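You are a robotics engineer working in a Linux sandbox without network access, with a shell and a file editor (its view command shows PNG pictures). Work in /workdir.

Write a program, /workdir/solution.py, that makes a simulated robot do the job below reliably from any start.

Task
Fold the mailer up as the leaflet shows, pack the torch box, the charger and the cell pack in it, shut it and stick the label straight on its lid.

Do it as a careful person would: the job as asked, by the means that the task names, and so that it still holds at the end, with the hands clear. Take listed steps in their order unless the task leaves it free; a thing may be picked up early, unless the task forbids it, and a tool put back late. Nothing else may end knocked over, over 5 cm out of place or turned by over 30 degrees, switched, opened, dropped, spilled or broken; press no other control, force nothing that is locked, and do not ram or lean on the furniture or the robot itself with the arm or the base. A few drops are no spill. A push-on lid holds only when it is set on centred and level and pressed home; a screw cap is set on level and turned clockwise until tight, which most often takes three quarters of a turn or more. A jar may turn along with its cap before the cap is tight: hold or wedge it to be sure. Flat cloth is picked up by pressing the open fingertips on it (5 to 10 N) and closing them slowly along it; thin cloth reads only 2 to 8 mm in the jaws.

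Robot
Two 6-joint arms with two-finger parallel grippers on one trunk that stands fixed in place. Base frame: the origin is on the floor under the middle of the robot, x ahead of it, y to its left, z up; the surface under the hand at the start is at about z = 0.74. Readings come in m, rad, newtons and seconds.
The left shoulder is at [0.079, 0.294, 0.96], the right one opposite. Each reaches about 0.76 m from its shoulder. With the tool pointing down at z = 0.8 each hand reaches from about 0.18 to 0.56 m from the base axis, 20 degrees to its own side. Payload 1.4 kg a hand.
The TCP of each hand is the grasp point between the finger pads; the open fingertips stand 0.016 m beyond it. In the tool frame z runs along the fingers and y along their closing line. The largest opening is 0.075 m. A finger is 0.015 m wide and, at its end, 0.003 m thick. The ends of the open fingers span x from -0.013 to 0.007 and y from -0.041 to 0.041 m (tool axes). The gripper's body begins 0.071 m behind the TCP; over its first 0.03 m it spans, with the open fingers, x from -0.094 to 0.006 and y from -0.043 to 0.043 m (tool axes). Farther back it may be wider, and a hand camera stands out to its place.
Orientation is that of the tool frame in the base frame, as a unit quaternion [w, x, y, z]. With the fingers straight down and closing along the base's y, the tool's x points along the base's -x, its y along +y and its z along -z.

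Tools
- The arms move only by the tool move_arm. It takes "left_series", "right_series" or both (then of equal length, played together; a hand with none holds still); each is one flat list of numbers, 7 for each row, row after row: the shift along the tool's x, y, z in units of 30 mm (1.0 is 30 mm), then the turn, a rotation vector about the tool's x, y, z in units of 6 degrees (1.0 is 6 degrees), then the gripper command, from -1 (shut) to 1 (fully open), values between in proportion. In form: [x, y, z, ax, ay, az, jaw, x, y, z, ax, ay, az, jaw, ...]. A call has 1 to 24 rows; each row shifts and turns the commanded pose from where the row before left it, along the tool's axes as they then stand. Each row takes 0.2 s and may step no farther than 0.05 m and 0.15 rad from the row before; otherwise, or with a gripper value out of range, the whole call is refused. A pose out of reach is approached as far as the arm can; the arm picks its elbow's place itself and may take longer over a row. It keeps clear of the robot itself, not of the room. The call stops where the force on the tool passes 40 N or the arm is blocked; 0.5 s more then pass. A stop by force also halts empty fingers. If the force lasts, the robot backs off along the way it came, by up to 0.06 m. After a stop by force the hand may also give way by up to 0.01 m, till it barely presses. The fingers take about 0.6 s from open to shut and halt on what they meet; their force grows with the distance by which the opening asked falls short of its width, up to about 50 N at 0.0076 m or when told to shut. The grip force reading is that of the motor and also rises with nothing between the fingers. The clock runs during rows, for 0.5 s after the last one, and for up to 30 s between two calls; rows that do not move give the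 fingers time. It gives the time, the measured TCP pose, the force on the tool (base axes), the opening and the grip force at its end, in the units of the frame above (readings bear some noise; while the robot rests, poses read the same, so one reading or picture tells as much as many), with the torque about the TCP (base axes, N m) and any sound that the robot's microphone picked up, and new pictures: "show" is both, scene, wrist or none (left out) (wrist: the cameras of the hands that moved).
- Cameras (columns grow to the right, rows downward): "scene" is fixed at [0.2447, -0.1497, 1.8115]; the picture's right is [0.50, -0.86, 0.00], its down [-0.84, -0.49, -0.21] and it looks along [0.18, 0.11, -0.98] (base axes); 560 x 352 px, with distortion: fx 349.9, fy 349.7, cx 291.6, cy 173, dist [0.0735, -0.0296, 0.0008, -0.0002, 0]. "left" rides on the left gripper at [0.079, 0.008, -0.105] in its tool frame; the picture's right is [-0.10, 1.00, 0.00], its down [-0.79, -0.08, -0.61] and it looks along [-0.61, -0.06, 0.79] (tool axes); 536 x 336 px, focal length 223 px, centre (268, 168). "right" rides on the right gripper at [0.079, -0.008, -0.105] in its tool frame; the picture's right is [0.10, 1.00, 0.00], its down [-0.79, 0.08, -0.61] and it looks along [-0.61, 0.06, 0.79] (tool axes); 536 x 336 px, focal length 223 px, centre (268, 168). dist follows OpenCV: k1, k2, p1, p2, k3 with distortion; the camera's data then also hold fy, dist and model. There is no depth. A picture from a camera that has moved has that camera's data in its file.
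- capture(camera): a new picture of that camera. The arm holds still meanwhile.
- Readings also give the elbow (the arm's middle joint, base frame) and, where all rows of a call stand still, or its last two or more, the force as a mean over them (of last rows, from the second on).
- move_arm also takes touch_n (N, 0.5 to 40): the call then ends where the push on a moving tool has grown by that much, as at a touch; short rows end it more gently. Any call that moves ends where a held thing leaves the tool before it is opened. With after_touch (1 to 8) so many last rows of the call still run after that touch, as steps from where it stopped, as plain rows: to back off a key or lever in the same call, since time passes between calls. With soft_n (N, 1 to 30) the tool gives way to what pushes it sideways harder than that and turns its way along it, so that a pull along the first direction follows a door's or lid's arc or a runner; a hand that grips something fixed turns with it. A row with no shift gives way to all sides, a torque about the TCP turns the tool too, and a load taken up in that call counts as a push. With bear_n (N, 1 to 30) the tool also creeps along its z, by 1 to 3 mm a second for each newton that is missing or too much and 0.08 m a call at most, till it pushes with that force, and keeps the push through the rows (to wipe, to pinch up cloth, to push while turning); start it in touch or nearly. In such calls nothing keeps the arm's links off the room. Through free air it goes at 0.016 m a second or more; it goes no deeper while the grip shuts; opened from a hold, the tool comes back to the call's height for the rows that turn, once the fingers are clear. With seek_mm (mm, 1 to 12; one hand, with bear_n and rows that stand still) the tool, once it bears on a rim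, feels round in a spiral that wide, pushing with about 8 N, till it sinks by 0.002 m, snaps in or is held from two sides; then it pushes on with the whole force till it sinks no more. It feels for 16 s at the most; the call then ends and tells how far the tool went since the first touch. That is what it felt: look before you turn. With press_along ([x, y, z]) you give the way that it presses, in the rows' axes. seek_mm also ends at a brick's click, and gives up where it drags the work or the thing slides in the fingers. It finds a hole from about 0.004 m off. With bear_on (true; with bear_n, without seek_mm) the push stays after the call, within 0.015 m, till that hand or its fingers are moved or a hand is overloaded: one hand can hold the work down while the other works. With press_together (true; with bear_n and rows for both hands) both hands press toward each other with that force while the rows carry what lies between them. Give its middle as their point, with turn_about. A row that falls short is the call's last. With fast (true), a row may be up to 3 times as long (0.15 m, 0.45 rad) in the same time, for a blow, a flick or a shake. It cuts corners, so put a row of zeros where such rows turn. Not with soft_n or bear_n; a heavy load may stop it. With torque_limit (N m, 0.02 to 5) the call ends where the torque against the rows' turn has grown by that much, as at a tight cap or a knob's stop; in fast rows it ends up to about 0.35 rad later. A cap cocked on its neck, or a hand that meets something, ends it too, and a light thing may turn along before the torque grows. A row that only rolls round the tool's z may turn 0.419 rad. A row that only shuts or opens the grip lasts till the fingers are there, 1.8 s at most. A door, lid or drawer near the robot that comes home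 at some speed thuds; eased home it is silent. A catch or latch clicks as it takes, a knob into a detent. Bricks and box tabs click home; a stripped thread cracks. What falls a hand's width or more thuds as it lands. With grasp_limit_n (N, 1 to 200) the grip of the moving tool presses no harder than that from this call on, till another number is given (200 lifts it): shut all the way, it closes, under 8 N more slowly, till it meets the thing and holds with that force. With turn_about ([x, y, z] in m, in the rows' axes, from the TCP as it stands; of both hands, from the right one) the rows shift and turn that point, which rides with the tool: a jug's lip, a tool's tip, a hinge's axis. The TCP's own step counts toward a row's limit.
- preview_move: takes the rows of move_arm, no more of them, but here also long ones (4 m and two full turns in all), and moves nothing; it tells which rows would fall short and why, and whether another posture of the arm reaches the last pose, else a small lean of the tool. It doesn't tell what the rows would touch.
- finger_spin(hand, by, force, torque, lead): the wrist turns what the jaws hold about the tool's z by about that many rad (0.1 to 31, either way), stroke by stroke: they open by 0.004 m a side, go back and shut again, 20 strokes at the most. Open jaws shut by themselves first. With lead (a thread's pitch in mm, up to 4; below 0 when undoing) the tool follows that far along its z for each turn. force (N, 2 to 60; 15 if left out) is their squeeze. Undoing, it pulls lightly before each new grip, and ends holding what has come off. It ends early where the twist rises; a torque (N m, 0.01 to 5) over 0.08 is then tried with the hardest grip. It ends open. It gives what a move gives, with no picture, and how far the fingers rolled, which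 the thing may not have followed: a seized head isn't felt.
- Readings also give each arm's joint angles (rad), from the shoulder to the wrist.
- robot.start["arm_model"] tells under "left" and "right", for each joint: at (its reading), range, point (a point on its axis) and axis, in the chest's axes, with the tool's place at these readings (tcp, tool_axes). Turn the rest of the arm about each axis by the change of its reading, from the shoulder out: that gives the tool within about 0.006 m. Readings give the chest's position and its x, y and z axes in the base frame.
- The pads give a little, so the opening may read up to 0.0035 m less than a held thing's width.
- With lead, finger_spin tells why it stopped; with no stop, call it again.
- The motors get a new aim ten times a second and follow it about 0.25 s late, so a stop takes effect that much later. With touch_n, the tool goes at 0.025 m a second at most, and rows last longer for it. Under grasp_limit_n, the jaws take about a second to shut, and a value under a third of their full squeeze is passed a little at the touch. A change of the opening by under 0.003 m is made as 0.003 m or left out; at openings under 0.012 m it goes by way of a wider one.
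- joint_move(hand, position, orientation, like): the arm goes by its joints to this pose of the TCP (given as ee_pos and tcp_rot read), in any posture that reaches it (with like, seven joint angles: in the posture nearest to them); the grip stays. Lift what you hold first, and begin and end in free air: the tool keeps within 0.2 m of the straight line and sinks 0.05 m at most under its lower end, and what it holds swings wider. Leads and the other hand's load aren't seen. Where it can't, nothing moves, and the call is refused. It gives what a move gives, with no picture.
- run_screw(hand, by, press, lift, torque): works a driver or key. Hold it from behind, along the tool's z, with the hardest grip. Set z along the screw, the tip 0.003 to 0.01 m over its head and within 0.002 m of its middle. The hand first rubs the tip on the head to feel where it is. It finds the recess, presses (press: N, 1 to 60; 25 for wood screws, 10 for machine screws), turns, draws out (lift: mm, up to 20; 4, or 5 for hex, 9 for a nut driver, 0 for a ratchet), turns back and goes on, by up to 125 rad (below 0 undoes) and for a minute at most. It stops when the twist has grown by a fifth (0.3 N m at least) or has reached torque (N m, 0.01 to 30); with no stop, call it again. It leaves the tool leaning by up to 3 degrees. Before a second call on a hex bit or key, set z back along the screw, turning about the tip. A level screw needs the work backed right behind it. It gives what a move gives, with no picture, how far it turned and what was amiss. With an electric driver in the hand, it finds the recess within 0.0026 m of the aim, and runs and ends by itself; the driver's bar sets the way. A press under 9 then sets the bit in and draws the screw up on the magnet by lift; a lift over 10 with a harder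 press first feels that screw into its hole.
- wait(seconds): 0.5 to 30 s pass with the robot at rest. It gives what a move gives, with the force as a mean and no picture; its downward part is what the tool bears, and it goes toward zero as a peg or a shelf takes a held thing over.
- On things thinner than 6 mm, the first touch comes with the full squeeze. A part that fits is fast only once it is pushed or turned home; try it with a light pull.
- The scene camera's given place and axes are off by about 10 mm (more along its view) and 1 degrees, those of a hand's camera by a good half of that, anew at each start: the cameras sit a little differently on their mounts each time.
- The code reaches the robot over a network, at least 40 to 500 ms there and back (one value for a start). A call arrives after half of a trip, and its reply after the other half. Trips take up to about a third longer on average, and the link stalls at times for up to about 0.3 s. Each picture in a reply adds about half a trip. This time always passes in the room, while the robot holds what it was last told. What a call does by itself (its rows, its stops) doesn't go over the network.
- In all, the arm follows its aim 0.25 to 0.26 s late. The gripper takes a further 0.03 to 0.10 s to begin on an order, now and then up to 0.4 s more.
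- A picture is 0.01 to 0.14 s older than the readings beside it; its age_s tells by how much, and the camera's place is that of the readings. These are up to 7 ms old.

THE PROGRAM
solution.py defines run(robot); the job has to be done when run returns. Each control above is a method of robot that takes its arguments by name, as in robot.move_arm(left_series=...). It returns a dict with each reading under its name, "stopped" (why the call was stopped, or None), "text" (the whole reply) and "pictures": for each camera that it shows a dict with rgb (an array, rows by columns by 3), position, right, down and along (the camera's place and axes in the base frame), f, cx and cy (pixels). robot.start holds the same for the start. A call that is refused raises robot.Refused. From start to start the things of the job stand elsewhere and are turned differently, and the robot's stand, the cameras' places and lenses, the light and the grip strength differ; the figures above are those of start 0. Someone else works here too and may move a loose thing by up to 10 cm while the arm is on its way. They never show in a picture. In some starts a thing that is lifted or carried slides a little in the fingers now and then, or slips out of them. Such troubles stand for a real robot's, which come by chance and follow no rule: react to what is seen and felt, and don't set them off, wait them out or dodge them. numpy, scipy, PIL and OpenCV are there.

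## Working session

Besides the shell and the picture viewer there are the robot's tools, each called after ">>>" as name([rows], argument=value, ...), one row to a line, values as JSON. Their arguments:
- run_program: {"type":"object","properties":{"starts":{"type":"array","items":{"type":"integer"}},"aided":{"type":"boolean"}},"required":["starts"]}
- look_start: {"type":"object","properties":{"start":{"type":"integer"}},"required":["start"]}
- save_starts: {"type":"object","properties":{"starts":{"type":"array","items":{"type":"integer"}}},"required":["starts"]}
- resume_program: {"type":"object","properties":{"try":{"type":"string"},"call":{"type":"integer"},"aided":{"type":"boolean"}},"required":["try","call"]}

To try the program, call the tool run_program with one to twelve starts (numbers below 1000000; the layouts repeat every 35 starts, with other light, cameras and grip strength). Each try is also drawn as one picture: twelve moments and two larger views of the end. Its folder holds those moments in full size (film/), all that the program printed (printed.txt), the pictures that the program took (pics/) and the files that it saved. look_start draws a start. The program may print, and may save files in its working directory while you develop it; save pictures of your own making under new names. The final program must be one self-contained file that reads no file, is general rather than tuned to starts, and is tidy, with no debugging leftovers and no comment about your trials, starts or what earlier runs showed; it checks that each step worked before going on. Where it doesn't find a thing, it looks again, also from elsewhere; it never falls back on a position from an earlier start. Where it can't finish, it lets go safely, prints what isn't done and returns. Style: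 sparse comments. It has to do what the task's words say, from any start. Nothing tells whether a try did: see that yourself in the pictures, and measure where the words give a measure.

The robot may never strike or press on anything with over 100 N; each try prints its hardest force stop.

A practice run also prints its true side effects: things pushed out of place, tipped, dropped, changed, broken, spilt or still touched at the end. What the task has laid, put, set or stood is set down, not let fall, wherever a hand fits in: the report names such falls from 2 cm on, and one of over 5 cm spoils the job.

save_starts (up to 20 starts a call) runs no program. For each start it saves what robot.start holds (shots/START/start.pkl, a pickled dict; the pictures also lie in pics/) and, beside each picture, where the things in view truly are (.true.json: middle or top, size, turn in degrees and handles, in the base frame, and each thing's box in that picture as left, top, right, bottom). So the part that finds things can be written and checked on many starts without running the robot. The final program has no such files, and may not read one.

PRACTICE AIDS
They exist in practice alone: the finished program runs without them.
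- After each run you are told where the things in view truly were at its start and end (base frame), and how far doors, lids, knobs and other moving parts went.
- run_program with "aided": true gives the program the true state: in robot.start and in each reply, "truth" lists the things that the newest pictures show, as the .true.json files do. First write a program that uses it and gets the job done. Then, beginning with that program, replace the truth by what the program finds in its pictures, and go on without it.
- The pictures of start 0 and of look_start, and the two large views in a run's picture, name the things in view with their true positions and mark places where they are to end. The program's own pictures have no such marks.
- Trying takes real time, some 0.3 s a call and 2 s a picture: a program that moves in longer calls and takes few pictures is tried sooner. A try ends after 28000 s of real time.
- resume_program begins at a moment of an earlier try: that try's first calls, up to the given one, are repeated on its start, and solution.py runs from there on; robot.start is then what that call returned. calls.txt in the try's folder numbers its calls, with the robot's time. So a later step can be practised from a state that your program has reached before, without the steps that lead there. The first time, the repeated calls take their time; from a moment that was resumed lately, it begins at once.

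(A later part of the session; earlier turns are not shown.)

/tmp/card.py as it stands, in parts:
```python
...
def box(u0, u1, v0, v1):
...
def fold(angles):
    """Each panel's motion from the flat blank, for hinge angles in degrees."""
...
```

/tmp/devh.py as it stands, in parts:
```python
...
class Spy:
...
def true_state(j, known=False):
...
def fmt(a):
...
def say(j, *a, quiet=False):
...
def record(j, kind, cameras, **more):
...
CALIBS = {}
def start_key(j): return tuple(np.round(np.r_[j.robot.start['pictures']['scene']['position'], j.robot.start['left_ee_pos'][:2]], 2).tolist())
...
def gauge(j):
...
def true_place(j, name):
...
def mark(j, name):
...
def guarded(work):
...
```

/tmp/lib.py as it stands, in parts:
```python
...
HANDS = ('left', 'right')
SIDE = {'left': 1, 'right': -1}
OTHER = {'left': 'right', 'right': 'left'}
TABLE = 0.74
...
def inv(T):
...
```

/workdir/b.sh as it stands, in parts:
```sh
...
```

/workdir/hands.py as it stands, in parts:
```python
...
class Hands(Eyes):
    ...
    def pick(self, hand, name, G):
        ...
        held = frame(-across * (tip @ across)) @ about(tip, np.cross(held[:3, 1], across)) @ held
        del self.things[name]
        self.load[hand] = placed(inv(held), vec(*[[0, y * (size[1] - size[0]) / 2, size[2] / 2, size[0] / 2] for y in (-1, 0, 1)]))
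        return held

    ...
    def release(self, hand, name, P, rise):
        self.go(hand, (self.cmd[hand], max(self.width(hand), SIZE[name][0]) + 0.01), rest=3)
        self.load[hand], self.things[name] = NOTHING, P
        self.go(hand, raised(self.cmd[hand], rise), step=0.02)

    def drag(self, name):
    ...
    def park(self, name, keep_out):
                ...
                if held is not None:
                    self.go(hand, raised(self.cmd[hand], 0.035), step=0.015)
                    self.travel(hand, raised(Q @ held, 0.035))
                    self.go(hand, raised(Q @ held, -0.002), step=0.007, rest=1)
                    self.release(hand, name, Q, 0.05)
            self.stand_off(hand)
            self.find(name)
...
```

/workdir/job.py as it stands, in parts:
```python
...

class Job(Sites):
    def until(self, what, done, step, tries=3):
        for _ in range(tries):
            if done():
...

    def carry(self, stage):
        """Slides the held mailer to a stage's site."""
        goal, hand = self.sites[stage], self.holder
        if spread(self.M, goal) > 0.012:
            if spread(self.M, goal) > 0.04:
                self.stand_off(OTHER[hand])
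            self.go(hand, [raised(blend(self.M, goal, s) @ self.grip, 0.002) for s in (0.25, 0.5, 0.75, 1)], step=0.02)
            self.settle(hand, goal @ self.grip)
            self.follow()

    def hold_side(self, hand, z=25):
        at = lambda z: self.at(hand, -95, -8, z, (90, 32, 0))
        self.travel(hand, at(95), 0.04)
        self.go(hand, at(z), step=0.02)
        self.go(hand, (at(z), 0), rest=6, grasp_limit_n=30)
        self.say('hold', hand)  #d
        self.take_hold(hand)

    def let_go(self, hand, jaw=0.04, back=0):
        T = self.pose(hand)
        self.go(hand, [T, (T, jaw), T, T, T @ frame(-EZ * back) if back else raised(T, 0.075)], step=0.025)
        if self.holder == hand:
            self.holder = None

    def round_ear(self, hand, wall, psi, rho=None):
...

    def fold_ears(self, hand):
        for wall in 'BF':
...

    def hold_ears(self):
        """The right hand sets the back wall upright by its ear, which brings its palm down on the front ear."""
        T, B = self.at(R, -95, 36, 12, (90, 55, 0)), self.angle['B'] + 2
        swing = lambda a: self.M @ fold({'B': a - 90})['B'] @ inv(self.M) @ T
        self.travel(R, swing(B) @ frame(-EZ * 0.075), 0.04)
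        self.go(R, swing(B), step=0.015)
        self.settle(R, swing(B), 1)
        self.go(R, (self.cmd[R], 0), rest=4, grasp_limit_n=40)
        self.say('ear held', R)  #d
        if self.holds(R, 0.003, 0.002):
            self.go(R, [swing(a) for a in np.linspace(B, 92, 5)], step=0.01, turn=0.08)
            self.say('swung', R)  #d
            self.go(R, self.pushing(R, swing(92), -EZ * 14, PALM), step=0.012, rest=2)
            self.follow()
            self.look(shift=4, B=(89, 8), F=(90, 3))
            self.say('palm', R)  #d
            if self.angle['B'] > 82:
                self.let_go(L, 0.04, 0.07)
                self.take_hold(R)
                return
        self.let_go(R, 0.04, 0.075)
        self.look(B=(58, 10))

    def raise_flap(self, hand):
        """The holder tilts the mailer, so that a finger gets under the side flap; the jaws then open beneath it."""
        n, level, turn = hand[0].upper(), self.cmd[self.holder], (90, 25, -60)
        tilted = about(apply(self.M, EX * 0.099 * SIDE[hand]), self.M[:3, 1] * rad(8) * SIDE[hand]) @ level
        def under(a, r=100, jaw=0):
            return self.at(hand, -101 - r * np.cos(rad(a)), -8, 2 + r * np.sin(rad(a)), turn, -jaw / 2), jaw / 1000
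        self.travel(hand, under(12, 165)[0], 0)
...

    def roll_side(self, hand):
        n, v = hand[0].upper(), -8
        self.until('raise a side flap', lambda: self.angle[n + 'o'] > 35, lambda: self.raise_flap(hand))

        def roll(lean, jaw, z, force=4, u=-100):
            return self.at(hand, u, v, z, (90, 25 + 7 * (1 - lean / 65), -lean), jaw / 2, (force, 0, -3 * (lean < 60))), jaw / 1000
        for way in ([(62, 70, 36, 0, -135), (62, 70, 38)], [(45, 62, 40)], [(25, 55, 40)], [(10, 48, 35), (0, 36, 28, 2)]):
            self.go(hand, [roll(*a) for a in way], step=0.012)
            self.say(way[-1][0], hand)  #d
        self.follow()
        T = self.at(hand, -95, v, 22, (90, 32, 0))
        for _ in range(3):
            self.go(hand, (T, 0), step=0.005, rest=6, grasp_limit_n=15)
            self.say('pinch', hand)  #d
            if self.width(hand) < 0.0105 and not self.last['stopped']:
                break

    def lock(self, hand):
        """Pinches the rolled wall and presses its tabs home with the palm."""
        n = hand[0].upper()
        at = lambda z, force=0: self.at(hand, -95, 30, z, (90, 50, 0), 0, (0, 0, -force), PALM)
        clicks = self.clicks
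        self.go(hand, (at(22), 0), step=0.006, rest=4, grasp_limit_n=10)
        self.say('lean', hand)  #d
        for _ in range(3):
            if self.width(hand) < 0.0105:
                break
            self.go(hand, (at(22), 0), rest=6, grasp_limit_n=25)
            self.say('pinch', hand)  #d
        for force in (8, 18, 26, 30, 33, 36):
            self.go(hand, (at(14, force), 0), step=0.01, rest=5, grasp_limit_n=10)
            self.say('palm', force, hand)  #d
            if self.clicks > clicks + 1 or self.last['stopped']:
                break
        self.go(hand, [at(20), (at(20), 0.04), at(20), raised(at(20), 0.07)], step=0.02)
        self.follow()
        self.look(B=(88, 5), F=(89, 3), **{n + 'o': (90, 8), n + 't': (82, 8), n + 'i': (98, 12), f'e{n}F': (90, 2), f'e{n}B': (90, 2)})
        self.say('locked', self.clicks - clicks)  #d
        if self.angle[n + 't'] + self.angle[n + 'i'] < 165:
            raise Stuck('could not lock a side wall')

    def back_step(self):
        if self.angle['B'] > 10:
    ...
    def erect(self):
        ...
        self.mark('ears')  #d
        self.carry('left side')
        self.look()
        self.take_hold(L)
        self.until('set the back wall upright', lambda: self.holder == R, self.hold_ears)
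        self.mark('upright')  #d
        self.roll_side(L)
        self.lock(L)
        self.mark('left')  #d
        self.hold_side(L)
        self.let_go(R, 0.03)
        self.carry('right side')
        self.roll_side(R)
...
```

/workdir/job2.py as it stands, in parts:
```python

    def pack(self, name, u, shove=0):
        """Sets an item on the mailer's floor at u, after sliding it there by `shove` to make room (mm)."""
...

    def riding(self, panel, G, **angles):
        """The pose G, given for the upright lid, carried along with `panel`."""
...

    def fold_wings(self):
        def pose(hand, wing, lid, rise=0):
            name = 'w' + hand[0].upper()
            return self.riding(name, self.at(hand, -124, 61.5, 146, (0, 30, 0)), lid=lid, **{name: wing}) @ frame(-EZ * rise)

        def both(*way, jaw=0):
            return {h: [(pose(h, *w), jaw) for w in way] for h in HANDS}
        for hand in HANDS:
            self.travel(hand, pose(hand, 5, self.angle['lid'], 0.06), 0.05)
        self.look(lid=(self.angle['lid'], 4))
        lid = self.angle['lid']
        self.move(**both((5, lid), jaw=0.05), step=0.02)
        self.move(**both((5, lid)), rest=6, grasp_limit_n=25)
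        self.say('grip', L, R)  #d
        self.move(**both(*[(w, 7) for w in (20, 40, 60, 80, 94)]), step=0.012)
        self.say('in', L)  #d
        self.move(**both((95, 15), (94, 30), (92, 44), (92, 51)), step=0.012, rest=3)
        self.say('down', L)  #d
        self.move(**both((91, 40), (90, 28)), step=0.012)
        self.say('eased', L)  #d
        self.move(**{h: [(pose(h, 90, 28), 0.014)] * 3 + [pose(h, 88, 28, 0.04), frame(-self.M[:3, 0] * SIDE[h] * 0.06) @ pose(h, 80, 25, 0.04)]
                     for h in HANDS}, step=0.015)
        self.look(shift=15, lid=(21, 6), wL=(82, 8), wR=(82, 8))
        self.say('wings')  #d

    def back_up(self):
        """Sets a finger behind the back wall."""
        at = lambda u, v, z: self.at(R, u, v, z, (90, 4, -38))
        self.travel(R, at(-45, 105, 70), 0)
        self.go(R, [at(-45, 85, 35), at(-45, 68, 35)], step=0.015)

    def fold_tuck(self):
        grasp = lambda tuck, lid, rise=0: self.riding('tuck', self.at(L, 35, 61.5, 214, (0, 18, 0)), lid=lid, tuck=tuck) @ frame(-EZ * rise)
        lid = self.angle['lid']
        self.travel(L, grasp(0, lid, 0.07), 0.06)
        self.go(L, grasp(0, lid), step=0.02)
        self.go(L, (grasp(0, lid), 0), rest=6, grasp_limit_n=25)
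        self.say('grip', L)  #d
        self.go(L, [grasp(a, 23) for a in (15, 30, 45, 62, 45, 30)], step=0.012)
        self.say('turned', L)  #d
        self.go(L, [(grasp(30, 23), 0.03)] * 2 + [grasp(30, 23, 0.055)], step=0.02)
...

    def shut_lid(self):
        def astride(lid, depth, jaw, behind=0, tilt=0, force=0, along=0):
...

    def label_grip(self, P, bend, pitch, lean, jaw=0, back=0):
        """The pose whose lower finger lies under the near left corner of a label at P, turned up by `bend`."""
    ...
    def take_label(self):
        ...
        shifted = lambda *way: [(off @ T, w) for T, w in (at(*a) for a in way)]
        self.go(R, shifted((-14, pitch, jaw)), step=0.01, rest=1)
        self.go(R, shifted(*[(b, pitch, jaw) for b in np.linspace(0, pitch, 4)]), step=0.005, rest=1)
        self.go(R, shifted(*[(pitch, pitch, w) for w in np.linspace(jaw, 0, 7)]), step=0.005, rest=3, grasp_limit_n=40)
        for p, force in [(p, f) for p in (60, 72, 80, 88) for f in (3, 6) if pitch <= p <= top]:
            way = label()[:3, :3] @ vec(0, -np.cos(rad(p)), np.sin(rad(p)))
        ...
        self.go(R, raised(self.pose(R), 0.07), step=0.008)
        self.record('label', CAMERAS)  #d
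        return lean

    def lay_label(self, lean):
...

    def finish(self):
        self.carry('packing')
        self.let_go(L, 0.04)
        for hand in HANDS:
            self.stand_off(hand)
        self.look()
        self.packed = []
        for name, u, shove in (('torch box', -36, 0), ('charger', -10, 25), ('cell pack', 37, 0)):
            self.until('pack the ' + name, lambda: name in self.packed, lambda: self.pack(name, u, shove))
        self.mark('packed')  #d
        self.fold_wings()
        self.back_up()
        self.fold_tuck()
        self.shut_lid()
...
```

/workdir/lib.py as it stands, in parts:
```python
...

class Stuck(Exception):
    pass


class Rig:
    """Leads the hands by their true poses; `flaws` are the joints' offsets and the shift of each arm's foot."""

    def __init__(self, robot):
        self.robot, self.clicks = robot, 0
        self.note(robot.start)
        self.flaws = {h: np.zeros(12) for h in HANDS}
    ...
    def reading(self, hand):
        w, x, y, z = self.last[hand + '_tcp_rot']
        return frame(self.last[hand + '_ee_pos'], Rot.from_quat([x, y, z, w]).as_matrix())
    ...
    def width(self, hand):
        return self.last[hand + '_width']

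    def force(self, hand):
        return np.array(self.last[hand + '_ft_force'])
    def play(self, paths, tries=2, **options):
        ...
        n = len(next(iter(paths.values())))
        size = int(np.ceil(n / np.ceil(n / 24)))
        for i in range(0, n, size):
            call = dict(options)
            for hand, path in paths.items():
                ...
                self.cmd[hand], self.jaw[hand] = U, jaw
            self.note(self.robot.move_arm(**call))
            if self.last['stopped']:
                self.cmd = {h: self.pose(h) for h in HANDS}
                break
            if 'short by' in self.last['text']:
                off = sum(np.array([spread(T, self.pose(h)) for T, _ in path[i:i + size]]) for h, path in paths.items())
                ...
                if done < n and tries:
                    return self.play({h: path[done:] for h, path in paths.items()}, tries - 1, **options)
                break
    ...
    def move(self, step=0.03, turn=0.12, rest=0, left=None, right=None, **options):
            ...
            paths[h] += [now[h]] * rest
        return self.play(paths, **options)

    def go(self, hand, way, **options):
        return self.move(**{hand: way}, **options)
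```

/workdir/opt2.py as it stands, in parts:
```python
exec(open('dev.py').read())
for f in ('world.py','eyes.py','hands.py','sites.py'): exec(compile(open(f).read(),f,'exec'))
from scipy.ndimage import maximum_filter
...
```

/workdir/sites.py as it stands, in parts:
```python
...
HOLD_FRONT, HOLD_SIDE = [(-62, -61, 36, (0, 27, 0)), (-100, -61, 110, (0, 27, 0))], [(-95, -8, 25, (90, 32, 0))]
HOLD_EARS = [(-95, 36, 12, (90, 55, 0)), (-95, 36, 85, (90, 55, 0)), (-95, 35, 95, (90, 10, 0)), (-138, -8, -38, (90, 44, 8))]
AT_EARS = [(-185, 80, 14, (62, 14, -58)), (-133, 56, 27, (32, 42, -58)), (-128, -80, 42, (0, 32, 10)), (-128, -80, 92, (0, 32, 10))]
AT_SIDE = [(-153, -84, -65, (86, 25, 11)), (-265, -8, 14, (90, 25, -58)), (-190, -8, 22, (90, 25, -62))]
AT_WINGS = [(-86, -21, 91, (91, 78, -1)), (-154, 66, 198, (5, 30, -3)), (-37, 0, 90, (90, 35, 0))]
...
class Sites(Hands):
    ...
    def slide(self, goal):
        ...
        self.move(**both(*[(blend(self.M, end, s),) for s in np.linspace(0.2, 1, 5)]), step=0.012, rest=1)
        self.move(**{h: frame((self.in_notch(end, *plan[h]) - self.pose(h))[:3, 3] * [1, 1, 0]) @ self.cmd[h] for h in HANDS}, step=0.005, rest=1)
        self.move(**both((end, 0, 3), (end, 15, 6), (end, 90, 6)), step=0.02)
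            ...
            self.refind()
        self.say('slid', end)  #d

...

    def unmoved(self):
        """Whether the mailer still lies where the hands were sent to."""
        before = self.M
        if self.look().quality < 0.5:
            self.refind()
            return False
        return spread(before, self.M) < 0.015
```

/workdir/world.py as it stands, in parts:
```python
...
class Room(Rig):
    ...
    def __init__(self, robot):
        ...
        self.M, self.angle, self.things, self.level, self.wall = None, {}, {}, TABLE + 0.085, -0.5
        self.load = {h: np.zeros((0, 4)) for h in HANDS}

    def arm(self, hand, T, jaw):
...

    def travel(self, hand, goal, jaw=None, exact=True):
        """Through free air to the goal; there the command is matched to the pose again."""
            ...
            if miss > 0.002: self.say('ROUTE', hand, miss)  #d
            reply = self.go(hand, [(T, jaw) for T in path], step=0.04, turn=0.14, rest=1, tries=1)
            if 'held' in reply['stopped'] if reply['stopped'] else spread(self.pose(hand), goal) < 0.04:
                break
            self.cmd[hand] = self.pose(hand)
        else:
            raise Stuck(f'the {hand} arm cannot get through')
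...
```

```bash
cd /workdir && mkdir -p old/v5 && cp lib.py card.py see.py world.py eyes.py hands.py sites.py job.py job2.py devh.py old/v5/ && python - <<'P'
import re
def sub(f,a,b,n=1):
    s=open(f).read(); assert a in s,(f,a); open(f,'w').write(s.replace(a,b) if n==0 else s.replace(a,b,n))
# ---- lib: stops
sub('lib.py',"""        self.robot, self.clicks = robot, 0
""","""        self.robot, self.clicks, self.stopped = robot, 0, ''
""")
sub('lib.py',"""        size = int(np.ceil(n / np.ceil(n / 24)))
""","""        size = int(np.ceil(n / np.ceil(n / 24)))
        pressing = {h: self.cmd[h] for h in HANDS if h not in paths and spread(self.cmd[h], self.pose(h)) > 0.015}
""")
sub('lib.py',"""            self.note(self.robot.move_arm(**call))
            if self.last['stopped']:
                self.cmd = {h: self.pose(h) for h in HANDS}
                break
""","""            stopped = self.stopped = self.note(self.robot.move_arm(**call))['stopped'] or ''
            if stopped:
                self.cmd = {h: self.pose(h) for h in HANDS}
                if pressing:
                    self.move(**pressing)
                self.stopped = stopped
                break
""")
sub('lib.py',"""                break
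        return self.last
""","""                break
""")
sub('lib.py',"                    return self.play({h: path[done:] for h, path in paths.items()}, tries - 1, **options)","                    self.play({h: path[done:] for h, path in paths.items()}, tries - 1, **options)")
sub('lib.py',"        return self.play(paths, **options)","        self.play(paths, **options)")
sub('lib.py',"""        return self.move(**{hand: way}, **options)
""","""        self.move(**{hand: way}, **options)

    def insist(self, **move):
        \"\"\"A move that is taken up again when it ends because card has shifted between the fingers.\"\"\"
        for _ in range(3):
            self.move(**move)
            if 'held' not in self.stopped:
                return
""")
sub('lib.py',"""class Stuck(Exception):
    pass
""","""class Stuck(Exception):
    pass


class Slipped(Exception):
    pass
""")
sub('world.py',"""            reply = self.go(hand, [(T, jaw) for T in path], step=0.04, turn=0.14, rest=1, tries=1)
            if 'held' in reply['stopped'] if reply['stopped'] else spread(self.pose(hand), goal) < 0.04:
                break
""","""            self.go(hand, [(T, jaw) for T in path], step=0.04, turn=0.14, rest=1, tries=1)
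            self.check_load(hand)
            if not self.stopped and spread(self.pose(hand), goal) < 0.04:
                break
""")
sub('world.py',"""    def travel(self""","""    def check_load(self, hand):
        if self.girth[hand] and self.width(hand) < self.girth[hand] - 0.012:
            raise Slipped

    def travel(self""")
sub('world.py',"""        self.load = {h: np.zeros((0, 4)) for h in HANDS}
""","""        self.load, self.girth = {h: np.zeros((0, 4)) for h in HANDS}, {h: 0 for h in HANDS}
""")
# ---- hands
sub('hands.py',"""        del self.things[name]
""","""        del self.things[name]
        self.girth[hand] = span(name, G)
""")
sub('hands.py',"""        self.go(hand, (self.cmd[hand], max(self.width(hand), SIZE[name][0]) + 0.01), rest=3)
        self.load[hand], self.things[name] = NOTHING, P
        self.go(hand, raised(self.cmd[hand], rise), step=0.02)
""","""        self.check_load(hand)
        self.go(hand, (self.cmd[hand], self.girth[hand] + 0.01), rest=3)
        self.load[hand], self.girth[hand], self.things[name] = NOTHING, 0, P
        self.go(hand, raised(self.cmd[hand], rise), step=0.02)

    def lift(self, hand):
        self.go(hand, raised(self.cmd[hand], 0.035), step=0.015)
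        self.check_load(hand)

    def lose(self, hand, name):
        \"\"\"An item has slipped out; it lies somewhere under the hand.\"\"\"
        T = self.pose(hand)
        self.say('SLIPPED', name, hand, self.true_place(name))  #d
        self.record('slipped', CAMERAS, name=name)  #d
        self.load[hand], self.girth[hand], self.things[name] = NOTHING, 0, flat(*T[:2, 3], heading(T) + np.pi / 2)
        self.go(hand, (raised(T, 0.04), 0.04), step=0.02)
""")
sub('hands.py',"""                    self.go(hand, raised(self.cmd[hand], 0.035), step=0.015)
                    self.travel(hand, raised(Q @ held, 0.035))
                    self.go(hand, raised(Q @ held, -0.002), step=0.007, rest=1)
                    self.release(hand, name, Q, 0.05)
""","""                    try:
                        self.lift(hand)
                        self.travel(hand, raised(Q @ held, 0.035))
                        self.go(hand, raised(Q @ held, -0.002), step=0.007, rest=1)
                        self.release(hand, name, Q, 0.05)
                    except Slipped:
                        self.lose(hand, name)
""")
# ---- sites
s=open('sites.py').read()
a=s.index("        self.move(**{h: frame((self.in_notch(end"); b=s.index("        self.say('slid', end)")
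s=s[:a]+"""        aim = end
        for k in range(3):
            self.M = frame(np.mean([(self.pose(h) - self.in_notch(aim, *plan[h]))[:3, 3] for h in HANDS], 0) * [1, 1, 0]) @ aim
            self.look(shift=10)
            self.say('lag', self.M, *[self.tip(h) * [SIDE[h], 1, 1] - [*plan[h][0][:2], 0] for h in HANDS])  #d
            if k == 2 or not 0.009 < spread(self.M, end) < 0.05:
                break
            aim = end @ inv(self.M) @ aim
            self.move(**both((aim,)), step=0.008, rest=1)
        self.move(**{h: [raised(self.pose(h), z) for z in (0.002, 0.015, 0.09)] for h in HANDS}, step=0.02)
        if self.look().quality < 0.6:
            self.refind()
"""+s[b:]
s=s.replace("HOLD_EARS = [(-95, 36, 12, (90, 55, 0)), (-95, 36, 85, (90, 55, 0)), (-95, 35, 95, (90, 10, 0)), (-138, -8, -38, (90, 44, 8))]",
"HOLD_EARS = [(-95, 30, 85, (90, 53, 0)), (-95, 30, 100, (90, 10, 0)), (-138, -14, -42, (90, 40, 8))]")
s=s.replace("AT_SIDE = [(-153, -84, -65, (86, 25, 11)), (-265, -8, 14, (90, 25, -58)), (-190, -8, 22, (90, 25, -62))]",
"AT_SIDE = [(-153, -90, -65, (86, 25, 11)), (-265, 16, 14, (90, 25, -58)), (-190, 16, 22, (90, 25, -62))]")
open('sites.py','w').write(s)
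# ---- job
s=open('job.py').read()
def swap(s,first,last,new):
    a=s.index(first); b=s.index(last,a+1) if last else len(s); return s[:a]+new+s[b:]
s=swap(s,"    def carry(","    def hold_side",'''    def carry(self, stage):
        """Slides the held mailer to a stage's site."""
        goal, hand = self.sites[stage], self.holder
        for near in (0.012, 0.025):
            if spread(self.M, goal) > near:
                if spread(self.M, goal) > 0.04:
                    self.stand_off(OTHER[hand])
                self.go(hand, [raised(blend(self.M, goal, s) @ self.grip, 0.002) for s in (0.25, 0.5, 0.75, 1)], step=0.02)
                self.settle(hand, goal @ self.grip)
                self.follow()
                self.look(shift=12)
                self.say('carried', goal, hand)  #d
                self.take_hold(hand)

''')
s=swap(s,"    def hold_side","    def let_go",'''    def hold_side(self, hand, z=25):
        at = lambda z: self.at(hand, -95, -8, z, (90, 32, 0))
        self.travel(hand, at(95), 0.034)
        if self.holder or self.unmoved():
            self.go(hand, at(z), step=0.02)
            self.go(hand, (at(z), 0), rest=6, grasp_limit_n=30)
            self.say('hold', hand)  #d
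            if self.holds(hand, 0.0095, 0.004):
                self.take_hold(hand)
            else:
                self.let_go(hand, 0.034)
                self.look()

''')
s=swap(s,"    def hold_ears","    def raise_flap",'''    def hold_ears(self):
        """The right hand sets the back wall upright by its ear, which brings its palm down on the front ear."""
        B = self.angle['B'] + 2
        top = min(92, B + 45)
        T = self.at(R, -95, 30, 13, (90, 145 - top, 0))
        swing = lambda a: self.M @ fold({'B': a - 90})['B'] @ inv(self.M) @ T
        self.travel(R, swing(B) @ frame(-EZ * 0.075), 0.036)
        self.go(R, swing(B), step=0.015)
        self.settle(R, swing(B), 1)
        self.go(R, (self.cmd[R], 0), rest=4, grasp_limit_n=40)
        self.say('ear held', R)  #d
        if self.holds(R, 0.003, 0.002):
            self.go(R, [self.pushing(R, swing(B + s * (top - B)), -EZ * 9 * s) for s in np.linspace(0, 1, 5)], step=0.01, turn=0.08, rest=1)
            self.say('swung', R)  #d
            self.go(R, self.pushing(R, swing(top), -EZ * 17, 0.55 * TIP + 0.45 * PALM), step=0.012, rest=2)
            self.follow()
            self.look(shift=4, B=(top - 3, 8), F=(90, 3))
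            self.say('palm', R)  #d
            if self.angle['B'] > 81:
                self.let_go(L, 0.04, 0.07)
                self.take_hold(R)
                return
        self.let_go(R, 0.036, 0.075)
        self.look(B=(58, 10))

''')
s=s.replace("n, level, turn = hand[0].upper(), self.cmd[self.holder], (90, 25, -60)","n, level = hand[0].upper(), self.cmd[self.holder]")
s=s.replace("""            return self.at(hand, -101 - r * np.cos(rad(a)), -8, 2 + r * np.sin(rad(a)), turn, -jaw / 2), jaw / 1000""",
"""            turn = (90, np.interp(a, [15, 65], [25, 40]), -60)
            return self.at(hand, -101 - r * np.cos(rad(a)), 16, 2 + r * np.sin(rad(a)), turn, -jaw / 2), jaw / 1000""")
s=swap(s,"    def roll_side","    def back_step",'''    def roll_side(self, hand):
        """One finger stands behind the outer wall, the other rolls the rest of the flap over it and down."""
        holder, level, heavier = self.holder, self.cmd[self.holder], 0
        self.until('raise a side flap', lambda: self.angle[hand[0].upper() + 'o'] > 35, lambda: self.raise_flap(hand))
        for side, lean, jaw, u, v, z, inward, down in ROLL:
            for _ in range(3):
                way = self.at(hand, u, v, z, (90, lean, -side), jaw / 2, (inward, 0, -down - heavier)), jaw / 1000
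                brace = forcing(holder, level, -self.M[:3, 0] * SIDE[hand] * inward, TIP)
                self.insist(**{hand: way, holder: brace}, step=0.012)
                self.say(side, jaw, heavier, hand)  #d
                high = self.tip(hand, jaw / 2)[2] - z
                heavier = np.clip(heavier + 0.2 * high, -4, 9) if down else 0
                if high < 8 or not down:
                    break
        self.go(holder, level, step=0.012)
        self.follow()

    def lock(self, hand):
        """Pinches the rolled wall and presses its tabs home with the palm."""
        at = lambda z, force=0, point=PALM: self.at(hand, -95, 24, z, (90, 50, 0), 0, (0, 0, -force), point)
        n, clicks = hand[0].upper(), self.clicks
        for _ in range(3):
            for squeeze in (20, 25, 25, 35, 35, 48, 48):
                self.insist(**{hand: (at(21), 0)}, step=0.008, rest=6, grasp_limit_n=squeeze)
                self.say('pinch', squeeze, hand)  #d
                if self.width(hand) < 0.0108:
                    break
            for force in (8, 18, 26, 30, 33) if self.width(hand) < 0.013 else ():
                self.go(hand, (at(14, force), 0), step=0.01, rest=5, grasp_limit_n=10)
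                self.say('palm', force, hand)  #d
                if self.clicks > clicks + 1 or self.stopped:
                    break
            if self.clicks > clicks:
                break
            self.go(hand, [at(20), (at(20), 0.032), at(20), at(18, 12, TIP)], step=0.012, rest=2)
            self.say('again', hand)  #d
        self.go(hand, [at(20), (at(20), 0.034), at(20), raised(at(20), 0.07)], step=0.02)
        self.follow()
        self.look(B=(88, 5), F=(89, 3), **{n + 'o': (90, 8), n + 't': (82, 8), n + 'i': (98, 12), f'e{n}F': (90, 2), f'e{n}B': (90, 2)})
        self.say('locked', self.clicks - clicks)  #d

    def lock_side(self, hand):
        n = hand[0].upper()

        def step():
            self.roll_side(hand)
            self.lock(hand)
        self.until('lock a side wall', lambda: self.angle[n + 't'] + self.angle[n + 'i'] > 165, step, 2)

''')
s=swap(s,"        self.carry('left side')",None,'''        self.carry('left side')
        self.until('set the back wall upright', lambda: self.holder == R, self.hold_ears, 4)
        self.mark('upright')  #d
        self.lock_side(L)
        self.mark('left')  #d
        self.until('take hold of the left wall', lambda: self.holder == L, lambda: self.hold_side(L))
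        self.let_go(R, 0.03)
        self.carry('right side')
        self.lock_side(R)
        self.mark('right')  #d
''')
s=s.replace('''

class Job(Sites):''','''
# Rolling a side flap: the hand's swing and lean, its opening, the outer fingertip (mm), and its push inward and down (N).
ROLL = [(62, 40, 70, -135, 16, 36, 0, 0), (62, 40, 70, -100, 16, 38, 4, 0), (45, 43, 62, -100, 17, 38, 4, 4), (25, 47, 55, -100, 19, 35, 4, 6),
        (10, 50, 48, -100, 22, 28, 3, 8), (0, 50, 38, -100, 24, 22, 2, 9), (0, 50, 27, -100, 24, 21, 1, 7)]


class Job(Sites):''',1)
open('job.py','w').write(s)
P
grep -n "last\['stopped'\]\|= self.go\|= self.move" *.py | grep -v "^solution\|^m[0-9]\|^t[0-9]\|^xl"
```

```text
(no output)
```

```bash
cd /workdir && python - <<'P'
def sub(f,a,b,n=1):
    s=open(f).read(); assert a in s,(f,a); open(f,'w').write(s.replace(a,b) if n==0 else s.replace(a,b,n))
def swap(s,first,last,new):
    a=s.index(first); b=s.index(last,a+1) if last else len(s); return s[:a]+new+s[b:]
s=open('job.py').read()
s=swap(s,"    def raise_flap","    def roll_side",'''    def under_flap(self, hand, a, r=100, jaw=0):
        turn = (90, np.interp(a, [15, 65], [25, 40]), -60)
        return self.at(hand, -101 - r * np.cos(rad(a)), 16, 2 + r * np.sin(rad(a)), turn, -jaw / 2), jaw / 1000

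    def raise_flap(self, hand):
        """The holder tilts the mailer, so that a finger gets under the side flap; the jaws then open beneath it."""
        n, level, under = hand[0].upper(), self.cmd[self.holder], lambda *a: self.under_flap(hand, *a)
        tilted = about(apply(self.M, EX * 0.099 * SIDE[hand]), self.M[:3, 1] * rad(8) * SIDE[hand]) @ level
        first = max(self.angle[n + 'o'] - 12, 0)
        self.travel(hand, *under(12 + first, 165))
        self.move(**{hand: under(3.5 + first, 160), self.holder: tilted}, step=0.015, rest=1)
        self.say('tilted', hand)  #d
        self.go(hand, under(6 + first, 105), step=0.015)
        self.say('in', hand)  #d
        self.move(**{hand: [under(20 + first / 2), under(35)], self.holder: level}, step=0.015)
        self.go(hand, [under(50), under(65)] + [under(65, 100, jaw) for jaw in (14, 28, 42, 56, 70)], step=0.015)
        self.follow()
        self.look(['scene', hand], 3, **{n + 'o': (58, 12), n + 't': (10, 8), n + 'i': (8, 8)})
        self.say('up', hand)  #d

''')
s=s.replace("""        for side, lean, jaw, u, v, z, inward, down in ROLL:
""","""        if spread(self.cmd[hand], self.under_flap(hand, 65, 100, 70)[0]) > 0.04:
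            self.travel(hand, *self.under_flap(hand, 65, 115, 70))
        for side, lean, jaw, u, v, z, inward, down in ROLL:
""")
open('job.py','w').write(s)

s=open('job2.py').read()
s=swap(s,"    def pack(","    def riding",'''    def fetch(self):
        """Brings the open box back to where it is packed and shut."""
        self.until('take hold of the left wall', lambda: self.holder == L, lambda: self.hold_side(L, 36))
        self.carry('packing')
        self.let_go(L, 0.034)
        for hand in HANDS:
            self.stand_off(hand)
        self.look()

    def astray(self):
        return spread(self.M, self.sites['packing']) > 0.045

    def pack(self, name, u, shove=0):
        """Sets an item on the mailer's floor at u, after sliding it there by `shove` to make room (mm)."""
        if self.astray():
            self.fetch()
        margin, hand, G = self.best_grasp(name, [self.find(name)], grasps((35, 30, 40)))
        if margin < 0.002:
            self.park(name, card_balls(self.M, self.angle) + [0, 0, 0, 0.03])
            _, hand, G = self.best_grasp(name, [self.things[name]], grasps((35, 30, 40)))
        held = self.pick(hand, name, G)
        if held is None:
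            return
        place = lambda u: self.M @ flat(u / 1000, 0.005, np.pi * (G[1, 0] > 0), 0.003)
        try:
            self.lift(hand)
            self.approach(**{hand: lambda: (raised(place(u + shove) @ held, 0.08), 0)})
            self.settle(hand, raised(place(u + shove) @ held, 0.08))
            self.go(hand, raised(self.cmd[hand], -0.068), step=0.015)
            if shove:
                self.go(hand, frame(-self.M[:3, 0] * shove / 1000) @ self.cmd[hand], step=0.008)
            self.go(hand, raised(self.cmd[hand], -0.015), step=0.005, rest=1)
            self.say('put', hand)  #d
            self.release(hand, name, place(u), 0.085)
            self.record('packed', CAMERAS, name=name)  #d
            self.say('at', self.true_place(name))  #d
            self.packed.append(name)
        except Slipped:
            self.lose(hand, name)
        self.stand_off(hand)

''')
s=swap(s,"    def fold_wings","    def shut_lid",'''    def fold_wings(self):
        """Turns both wings in and lowers the lid until they rest inside the side walls."""
        def pose(hand, wing=None, lid=None, rise=0):
            name = 'w' + hand[0].upper()
            angles = {name: self.angle[name] if wing is None else max(wing, min(self.angle[name], 80)), 'lid': self.angle['lid'] if lid is None else lid}
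            return self.riding(name, self.at(hand, -124, 61.5, 146, (0, 30, 0)), **angles) @ frame(-EZ * rise)

        def both(*way, jaw=0):
            return {h: [(pose(h, *w), jaw) for w in way] for h in HANDS}
        self.approach(left=lambda: (pose(L, rise=0.06), 0.05), right=lambda: (pose(R, rise=0.06), 0.05),
                      **{name: (self.angle[name], 6) for name in ('lid', 'wL', 'wR')})
        self.move(**both((), jaw=0.05), step=0.02)
        self.move(**both(()), rest=6, grasp_limit_n=25)
        self.say('grip', L, R)  #d
        if not all(self.holds(h, 0.003, 0.002) for h in HANDS):
            self.move(**both((), (), (), (None, None, 0.06), jaw=0.05), step=0.02)
            return
        self.move(**both(*[(w, 7) for w in (20, 40, 60, 80, 94)]), step=0.012)
        self.say('in', L, R)  #d
        self.move(**both((95, 15), (94, 30), (92, 44), (92, 51)), step=0.012, rest=3)
        self.say('down', L, R)  #d
        self.move(**both((91, 40), (90, 28)), step=0.012)
        self.say('eased', L)  #d
        self.move(**{h: [(pose(h, 90, 28), 0.014)] * 3 + [pose(h, 88, 28, 0.04), frame(-self.M[:3, 0] * SIDE[h] * 0.06) @ pose(h, 80, 25, 0.04)]
                     for h in HANDS}, step=0.015)
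        self.look(shift=15, lid=(21, 6), wL=(82, 8), wR=(82, 8))
        self.say('wings')  #d

    def backstop(self, v=68, z=35):
        return self.at(R, -45, v, z, (90, 4, -38))

    def back_up(self):
        """Sets a finger behind the back wall."""
        if not self.backed:
            self.approach(right=lambda: (self.backstop(105, 70), 0))
            self.go(R, [self.backstop(85), self.backstop()], step=0.015)
            self.backed = True

    def back_off(self):
        if self.backed:
            self.go(R, [self.backstop(90, 40), self.backstop(105, 90)], step=0.02)
            self.backed = False

    def fold_tuck(self):
        """Gives the tuck flap a first bend."""
        grasp = lambda tuck, lid, rise=0: self.riding('tuck', self.at(L, 35, 61.5, 214, (0, 18, 0)), lid=lid, tuck=tuck) @ frame(-EZ * rise)
        self.back_up()
        lid = self.angle['lid']
        self.travel(L, grasp(0, lid, 0.07), 0.06)
        self.go(L, grasp(0, lid), step=0.02)
        self.go(L, (grasp(0, lid), 0), rest=6, grasp_limit_n=25)
        self.say('grip', L)  #d
        self.go(L, [grasp(a, 23) for a in (15, 30, 45, 62, 45, 30)], step=0.012)
        self.say('turned', L)  #d
        self.go(L, [(grasp(30, 23), 0.03)] * 2 + [grasp(30, 23, 0.055)], step=0.02)
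        self.look(lid=(21, 5), tuck=(25, 10))
        self.say('tuck')  #d

''')
s=swap(s,"    def shut_lid","    def label_grip",'''    def astride(self, lid, depth, jaw, behind=0, tilt=0, force=0, along=0):
        """The left hand over the lid's edge; its rear finger lies `depth` mm down the lid."""
        p = self.on_panel('lid', 5, 244 - depth, -behind, B=90, lid=lid)
        return self.at(L, *p, (0, 57, lid - tilt), max(jaw, 6) / 2, (0, along * 0.3, -force - along)), jaw / 1000

    def shut_lid(self):
        """Folds the tuck flap well in, holds lid and flap between the fingers, and brings them down into the box."""
        def crease(tuck, force, behind, r=40, tilt=22):
            jaw = (r * np.sin(rad(tuck)) + behind + 3) / np.cos(rad(tilt))
            return self.astride(22, jaw * np.sin(rad(tilt)) - r * np.cos(rad(tuck)), jaw, behind, tilt, along=force)

        def vee(lid, force):
            return self.astride(lid, 46, 42, 0, 23, force)
        self.back_up()
        self.travel(L, *self.astride(22, -90, 25, 20, 22))
        self.go(L, crease(5, 0, 20), step=0.025)
        for way in ([(28, 0, 15), (45, 2.5, 13), (60, 4, 12)], [(75, 4.5, 10), (90, 4.5, 8)], [(105, 4.5, 6, 42), (118, 4, 4, 44)]):
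            self.go(L, [crease(*a) for a in way], step=0.006)
            self.say(way[-1][0], L)  #d
        self.insist(left=vee(22, 2), step=0.003, rest=2)
        self.look(lid=(24, 6), tuck=(130, 15))
        self.say('vee', L)  #d
        for more in (0, 4):
            if self.angle['tuck'] > 110 and self.angle['lid'] < 32:
                for lid, force in ((23, 12), (27, 15), (33, 14), (42, 10)):
                    self.insist(left=vee(lid, force + more), step=0.012)
                self.look(lid=(40, 10), tuck=(135, 8), wL=(88, 5), wR=(88, 5))
                self.say('through', L)  #d
        if self.angle['lid'] < 32:
            self.go(L, [vee(22, 0), self.astride(22, 30, 70, 10, 22), self.astride(22, -70, 70, 20, 22)], step=0.015)
            self.look(shift=10, lid=(20, 8), tuck=(55, 20), wL=(82, 8), wR=(82, 8))
            return
        for lid, force in ((54, 4), (68, 5)):
            self.insist(left=vee(lid, force), step=0.01)
        self.say('entered', L)  #d
        for jaw, tilt in ((49, 38), (53, 50), (60, 60), (72, 66)):
            self.insist(left=self.astride(71, 48, jaw, 0, tilt, 6), step=0.006)
        self.say('tilted', L)  #d
        self.press_lid()

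    def press_lid(self, force=16):
        self.go(L, [self.astride(90, 48, 72, 0, 85, f) for f in (6, force)], step=0.008, rest=3)
        self.say('pressed', L)  #d
        self.go(L, [self.astride(90, 48, 72, 10, 85), self.astride(90, 48, 72, 70, 85)], step=0.015)
        self.look(lid=(88, 8), tuck=(92, 3), wL=(90, 2), wR=(90, 2))
        self.say('shut')  #d

    def lid_step(self):
        if self.angle['lid'] > 60:
            self.travel(L, *self.astride(self.angle['lid'], 48, 72, 30, self.angle['lid'] - 5))
            self.press_lid(22)
        elif self.astray():
            self.back_off()
            self.fetch()
        elif min(self.angle['wL'], self.angle['wR']) < 65 or self.angle['lid'] < 12:
            self.back_off()
            self.fold_wings()
        elif self.angle['tuck'] < 12:
            self.fold_tuck()
        else:
            self.shut_lid()

''')
s=swap(s,"    def finish",None,'''    def finish(self):
        self.fetch()
        self.packed, self.backed = [], False
        for name, u, shove in (('torch box', -36, 0), ('charger', -10, 25), ('cell pack', 37, 0)):
            self.until('pack the ' + name, lambda: name in self.packed, lambda: self.pack(name, u, shove), 5)
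        self.mark('packed')  #d
        self.until('shut the lid', lambda: self.angle['lid'] > 84, self.lid_step, 9)
        self.back_off()
        self.stand_off(L)
        self.mark('shut')  #d
        self.lay_label(self.take_label())
        self.mark('label')  #d
''')
open('job2.py','w').write(s)
sub('sites.py',"""    def unmoved(self):
        \"\"\"Whether the mailer still lies where the hands were sent to.\"\"\"
        before = self.M
        if self.look().quality < 0.5:
            self.refind()
            return False
        return spread(before, self.M) < 0.015
""","""    def unmoved(self, **expected):
        \"\"\"Whether the mailer still lies where the hands were sent to.\"\"\"
        before = self.M
        if self.look(**expected).quality < 0.5:
            self.refind()
            return False
        return spread(before, self.M) < 0.015

    def approach(self, left=None, right=None, **expected):
        \"\"\"Brings the hands up to the mailer, and anew if it was moved meanwhile.\"\"\"
        for _ in range(4):
            for hand, goal in zip(HANDS, (left, right)):
                if goal:
                    self.travel(hand, *goal())
            if self.unmoved(**expected):
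                return
        raise Stuck('the mailer does not stay in its place')
""")
P
cat m3.py; grep -n "label" start0/pics/*.json | head -3; ./pr.sh <<'E'
exec(open('dev.py').read())
r=list(looks('102_start9'))[-1]
print(r['known']['label']); print(r['known'].keys()); print(r['known']['mailer'])
E
```

```text
def run(robot):
    j=g=Job(robot); j.look(); L,R=HANDS
    P = j.things['feeder'] @ frame(-EY * 0.0235)
    def pose(d,pitch,u,lean,back): return j.label_grip(P, -16 - d * np.cos(rad(pitch)), 75 + d * np.sin(rad(pitch)), pitch,u,lean,back)
    u=-34
    m,lean,back=max((min(reach(R,pose(d,p,u,l,b)) for d,p in ((55,18),(22,18),(35,45),(22,70),(60,88)))-abs(l)*3e-4,l,b) for b in (0,180) for l in (-25,-12,0,12,25))
    print(m,lean,back)
    at=lambda d,p:pose(d,p,u,lean,back)
    def say(tag):
        t = truth(g.last).get('label', {})
        print(tag, np.round(apply(inv(P) @ g.pose(R), TIP) * 1000), 'c', np.round(apply(inv(P) @ g.cmd[R], TIP) * 1000), 'F', np.round(P[:3, :3].T @ g.force(R)), '%.4f' % g.width(R), [t.get(k) for k in ('centre', 'yaw', 'tilt', 'foot_top_z')])
        return t.get('foot_top_z',[0,0])[1]>.856
    g.travel(left=aside(L), right=at(55,18), jaw=0.036)
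    j.settle(R, at(55,18))
    j.go(R, g.cmd[R] @ inv(at(55,18)) @ at(23,18), step=0.01, rest=1, show='wrist'); say('around')
    j.go(R, (g.cmd[R], 0), rest=5, grasp_limit_n=40, show='wrist'); say('grip')
    print(truth(g.last).get('label feeder'))
    pull=lambda p,F:forcing(R,at(24,p),-at(24,p)[:3,2]*F,TIP)
    def tries(todo):
        for p,F in todo:
            j.go(R,pull(p,F),step=.008,rest=3,show='wrist')
            if say((p,F)): return True
    if not tries([(45,3),(45,7),(70,4),(88,4),(88,8),(88,12),(88,1)]):
        return
    j.go(R,frame(EZ*.05)@g.pose(R),step=.008,show='both'); say('end')
{'name': 'label', 'centre': [0.483, -0.166, 0.815], 'size': [0.095, 0.095, 0.0], 'yaw': -111.0, 'tilt': 0, 'foot_top_z': [0.814, 0.816]}
dict_keys(['mailer', 'torch box', 'mailer inside', 'charger', 'cell pack', 'label', 'mailer right front ear', 'mailer right outer wall', 'mailer right wall top', 'mailer right inner wall', 'mailer front wall', 'mailer right back ear', 'mailer left wall top', 'mailer left inner wall', 'mailer left outer wall', 'mailer back wall', 'mailer left front ear', 'mailer left back ear', 'label feeder', 'black plug', 'black lead', 'green plug', 'mailer right lid wing', 'mailer lid', 'mailer left lid wing', 'mailer tuck flap'])
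{'name': 'mailer', 'centre': [0.49, 0.185, 0.745], 'size': [0.196, 0.123, 0.003], 'yaw': -106.0, 'tilt': 1, 'foot_top_z': [0.741, 0.749]}
```

```bash
cd /workdir && cat >> devh.py <<'E'
def label_state(j):
    t, M = j.robot.known.get('label', {}), true_state(j, True)[0]
    if not t: return ''
    c = apply(gauge(j), t['centre'])
    return 'label in tool %s on box %s tilt %s z %s feeder %s' % (fmt(apply(inv(j.pose('right')), c) * 1000), fmt(inv(M) @ flat(*t['centre'][:2], rad(t['yaw']))), t['tilt'], t['foot_top_z'], j.robot.known.get('label feeder', {}).get('centre'))
Rig.label_state = label_state
E
python - <<'P'
s=open('job2.py').read()
s=s.replace("""        self.record('label', CAMERAS)  #d
""","""        self.record('label', CAMERAS)  #d
        self.say(self.label_state())  #d
""")
s=s.replace("""        self.go(R, shifted((-14, pitch, jaw)), step=0.01, rest=1)
""","""        self.go(R, shifted((-14, pitch, jaw)), step=0.01, rest=1)
        self.say('under', apply(inv(label()) @ self.pose(R), TIP) * 1000, apply(inv(label()) @ at(-14, pitch, jaw)[0], TIP) * 1000, self.label_state())  #d
""")
s=s.replace("""        for p, force in [(p, f) for p in (60""","""        self.record('label', CAMERAS)  #d
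        self.say('gripped', self.width(R), self.label_state())  #d
        for p, force in [(p, f) for p in (60""")
open('job2.py','w').write(s)
P
cat > m7.py <<'E'

def run(robot):
    j = Job(Spy(robot))
    def work():
        known = start_key(j) in CALIBS
        j.survey(); j.mark('survey')
        if not known:
            return j.take_label()
        j.plan(); j.mark('parked'); j.erect(); j.finish()
    guarded(work)
E
./b.sh m7.py && python -m pyflakes solution.py 2>/dev/null | head; sed -n 30,60p dry2.py
```

```text
built
    def hover(s,*a): return True
    def find(s,n): return flat(.35,.35 if n!='cell pack' else -.3,-np.pi/2)
    def best_grasp(s,n,P,o): return 1,('left' if P[0][1,3]>0 else 'right'),o[0]
    def pick(s,h,n,G): return G
    say=mark=record=true_place=lambda *a,**k:None
    def take_label(s): return 10
j=Dry(); j.erect(); j.finish()
pickle.dump(POSES,open('poses.pkl','wb'))
STAGE={'raise_back':'flat','fold_back':'back','fold_front':'tip','nudge_back':'left','hold_front':'left','pack':'pack','fold_wings':'lid','back_up':'lid','fold_tuck':'lid','shut_lid':'lid','lay_label':'label'}
groups={}
for st,h,T,jaw,ang in POSES:
    k=[n for n in st if n not in ('erect','finish','until','<lambda>')]
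    if not k or k[0] in ('carry','let_go'): continue
    if k[0]=='pack' and abs(T[0,3])>.1: continue
    groups.setdefault((k[0],h),[]).append((T,jaw))
if __name__=='__main__':
  xs=np.arange(.30,.501,.025); ys=(-.05,0,.05,.1,.15,.2,.25)
  print('x:',xs,'y:',ys)
  for (k,h),ps in groups.items():
    ps=ps[::max(1,len(ps)//60)]
    print('%-11s %s'%(k,h[0]),end=' ')
    for y in ys:
        print('|',end='')
        for x in xs:
            m=min(j.reach(h,flat(x,y,-np.pi/2)@T) for T,_ in ps)
            print('#' if m>.02 else '+' if m>.008 else '-' if m>0 else '.',end='')
    print()
```

```bash
cd /workdir && cat > dry3.py <<'E'
# kinematic dry run of the whole job on the layouts: python dry3.py 1 2 3
exec(open('tp.py').read().split("if __name__")[0])
exec(compile(open('job.py').read()+open('job2.py').read(),'job','exec'))
import traceback, collections
RESTS=[]; _forcing=forcing
def forcing(hand,T,force,point):
    C=_forcing(hand,T,force,point); base=next((r for c,r in RESTS[::-1] if np.allclose(c,T,atol=1e-6)),T); RESTS.append((C,base)); del RESTS[:-60]; return C
class Fake:
    truth={}
    def __init__(s,st):
        s.start=st; s.r=dict(st); s.low=collections.defaultdict(lambda:1); s.n=0; s.rows=0
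        s.cmd={h:frame(st[h+'_ee_pos'],Rot.from_quat(np.roll(st[h+'_tcp_rot'],-1)).as_matrix()) for h in HANDS}
    def move_arm(s,**k):
        names=[f.name for f in traceback.extract_stack() if f.filename in('job','hands.py','sites.py') and f.name not in('<lambda>','until','erect','finish','approach','settle','step','lid_step','back_step','lock_side','fold_ears')]
        r=s.r=dict(s.r,text='',stopped=None); s.n+=1
        for h in HANDS:
            rows=np.reshape(k.get(h+'_series',[]),(-1,7)); s.rows+=len(rows)
            for row in rows:
                s.cmd[h]=s.cmd[h]@twist(np.r_[row[:3]*.03,rad(row[3:6]*6)])
                key=(names[0] if names else '?',h[0]); s.low[key]=min(s.low[key],s.j.reach(h,s.cmd[h]))
            if len(rows):
                if spread(s.cmd[h],s.j.cmd[h])>.002: print('LAG',names,h,spread(s.cmd[h],s.j.cmd[h]))
                T=next((b for c,b in RESTS[::-1] if spread(c,s.cmd[h])<.001),s.cmd[h])
                T=raised(T,max(0,TABLE-apply(T,TIP)[2]))
                w=(row[6]+1)*.0375
                if w==0 and ('grasp_limit_n' in k or r[h+'_width']<.06 and s.grip.get(h)):
                    if 'grasp_limit_n' in k: s.grip[h]=s.item if 'pick' in names else .009 if {'lock','hold_side'}&set(names) else .0026
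                    w=s.grip[h]
                else: s.grip[h]=0
                r[h+'_width']=w; r[h+'_ee_pos']=T[:3,3]; r[h+'_tcp_rot']=np.roll(Rot.from_matrix(T[:3,:3]).as_quat(),1)
                if 'lock' in names and k.get('grasp_limit_n')==10 and norm((s.cmd[h]-T)[:3,3])>.075: r['text']='heard: click, click'
        return r
    grip={}
    def wait(s,**k): return s.r
class Dry(Job):
    def look(s,cameras=None,shift=0,unless=(),**e):
        s.angle.update({k:v[0] for k,v in e.items()}); return type('F',(),dict(quality=1))
    def find(s,n): return s.things[n]
    def spot(s,n,*a): return s.things[n]
    def pick(s,h,n,G): s.robot.item=span(n,G); return Job.pick(s,h,n,G)
    def say(s,*a,**k):
        if a[0]=='ROUTE': print('ROUTE',a[1][0],'%.0f'%(a[2]*1000),[f.name for f in traceback.extract_stack() if f.filename=='job'][-1:],end=' ')
        if a[0]=='label': print('label',a[1:4],'%.0f'%(a[4]*1000),end=' ')
    mark=record=true_place=off=label_state=lambda *a,**k:None
if __name__=='__main__':
  for i in map(int,sys.argv[1:]):
    k=setup(i); j=Dry(Fake(k.robot.start)); j.robot.j=j; t=time.process_time()
    for a in 'foot things M angle wall level bare'.split(): setattr(j,a,getattr(k,a))
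    print(i,end=' ')
    try:
        for h in HANDS: j.stand_off(h)
        j.plan(); j.erect(); j.finish()
    except Stuck as e: print('STUCK',e,end=' ')
    print({'%s.%s'%k:round(v*1000) for k,v in j.robot.low.items() if v<.003},'calls',j.robot.n,'rows',j.robot.rows,'cpu %.0f'%(time.process_time()-t),flush=True)
E
python dry3.py 1 9
```

```text
1 label (35, 0, 88) 39 {'fold_back.l': -1} calls 251 rows 2301 cpu 21
9 label (35, 10, 88) 40 {'fold_back.l': -51, 'fold_front.l': -45, 'roll_side.r': -12, 'lock.r': -2, 'fetch.r': 1, 'lay_label.r': 1} calls 255 rows 2365 cpu 18
```

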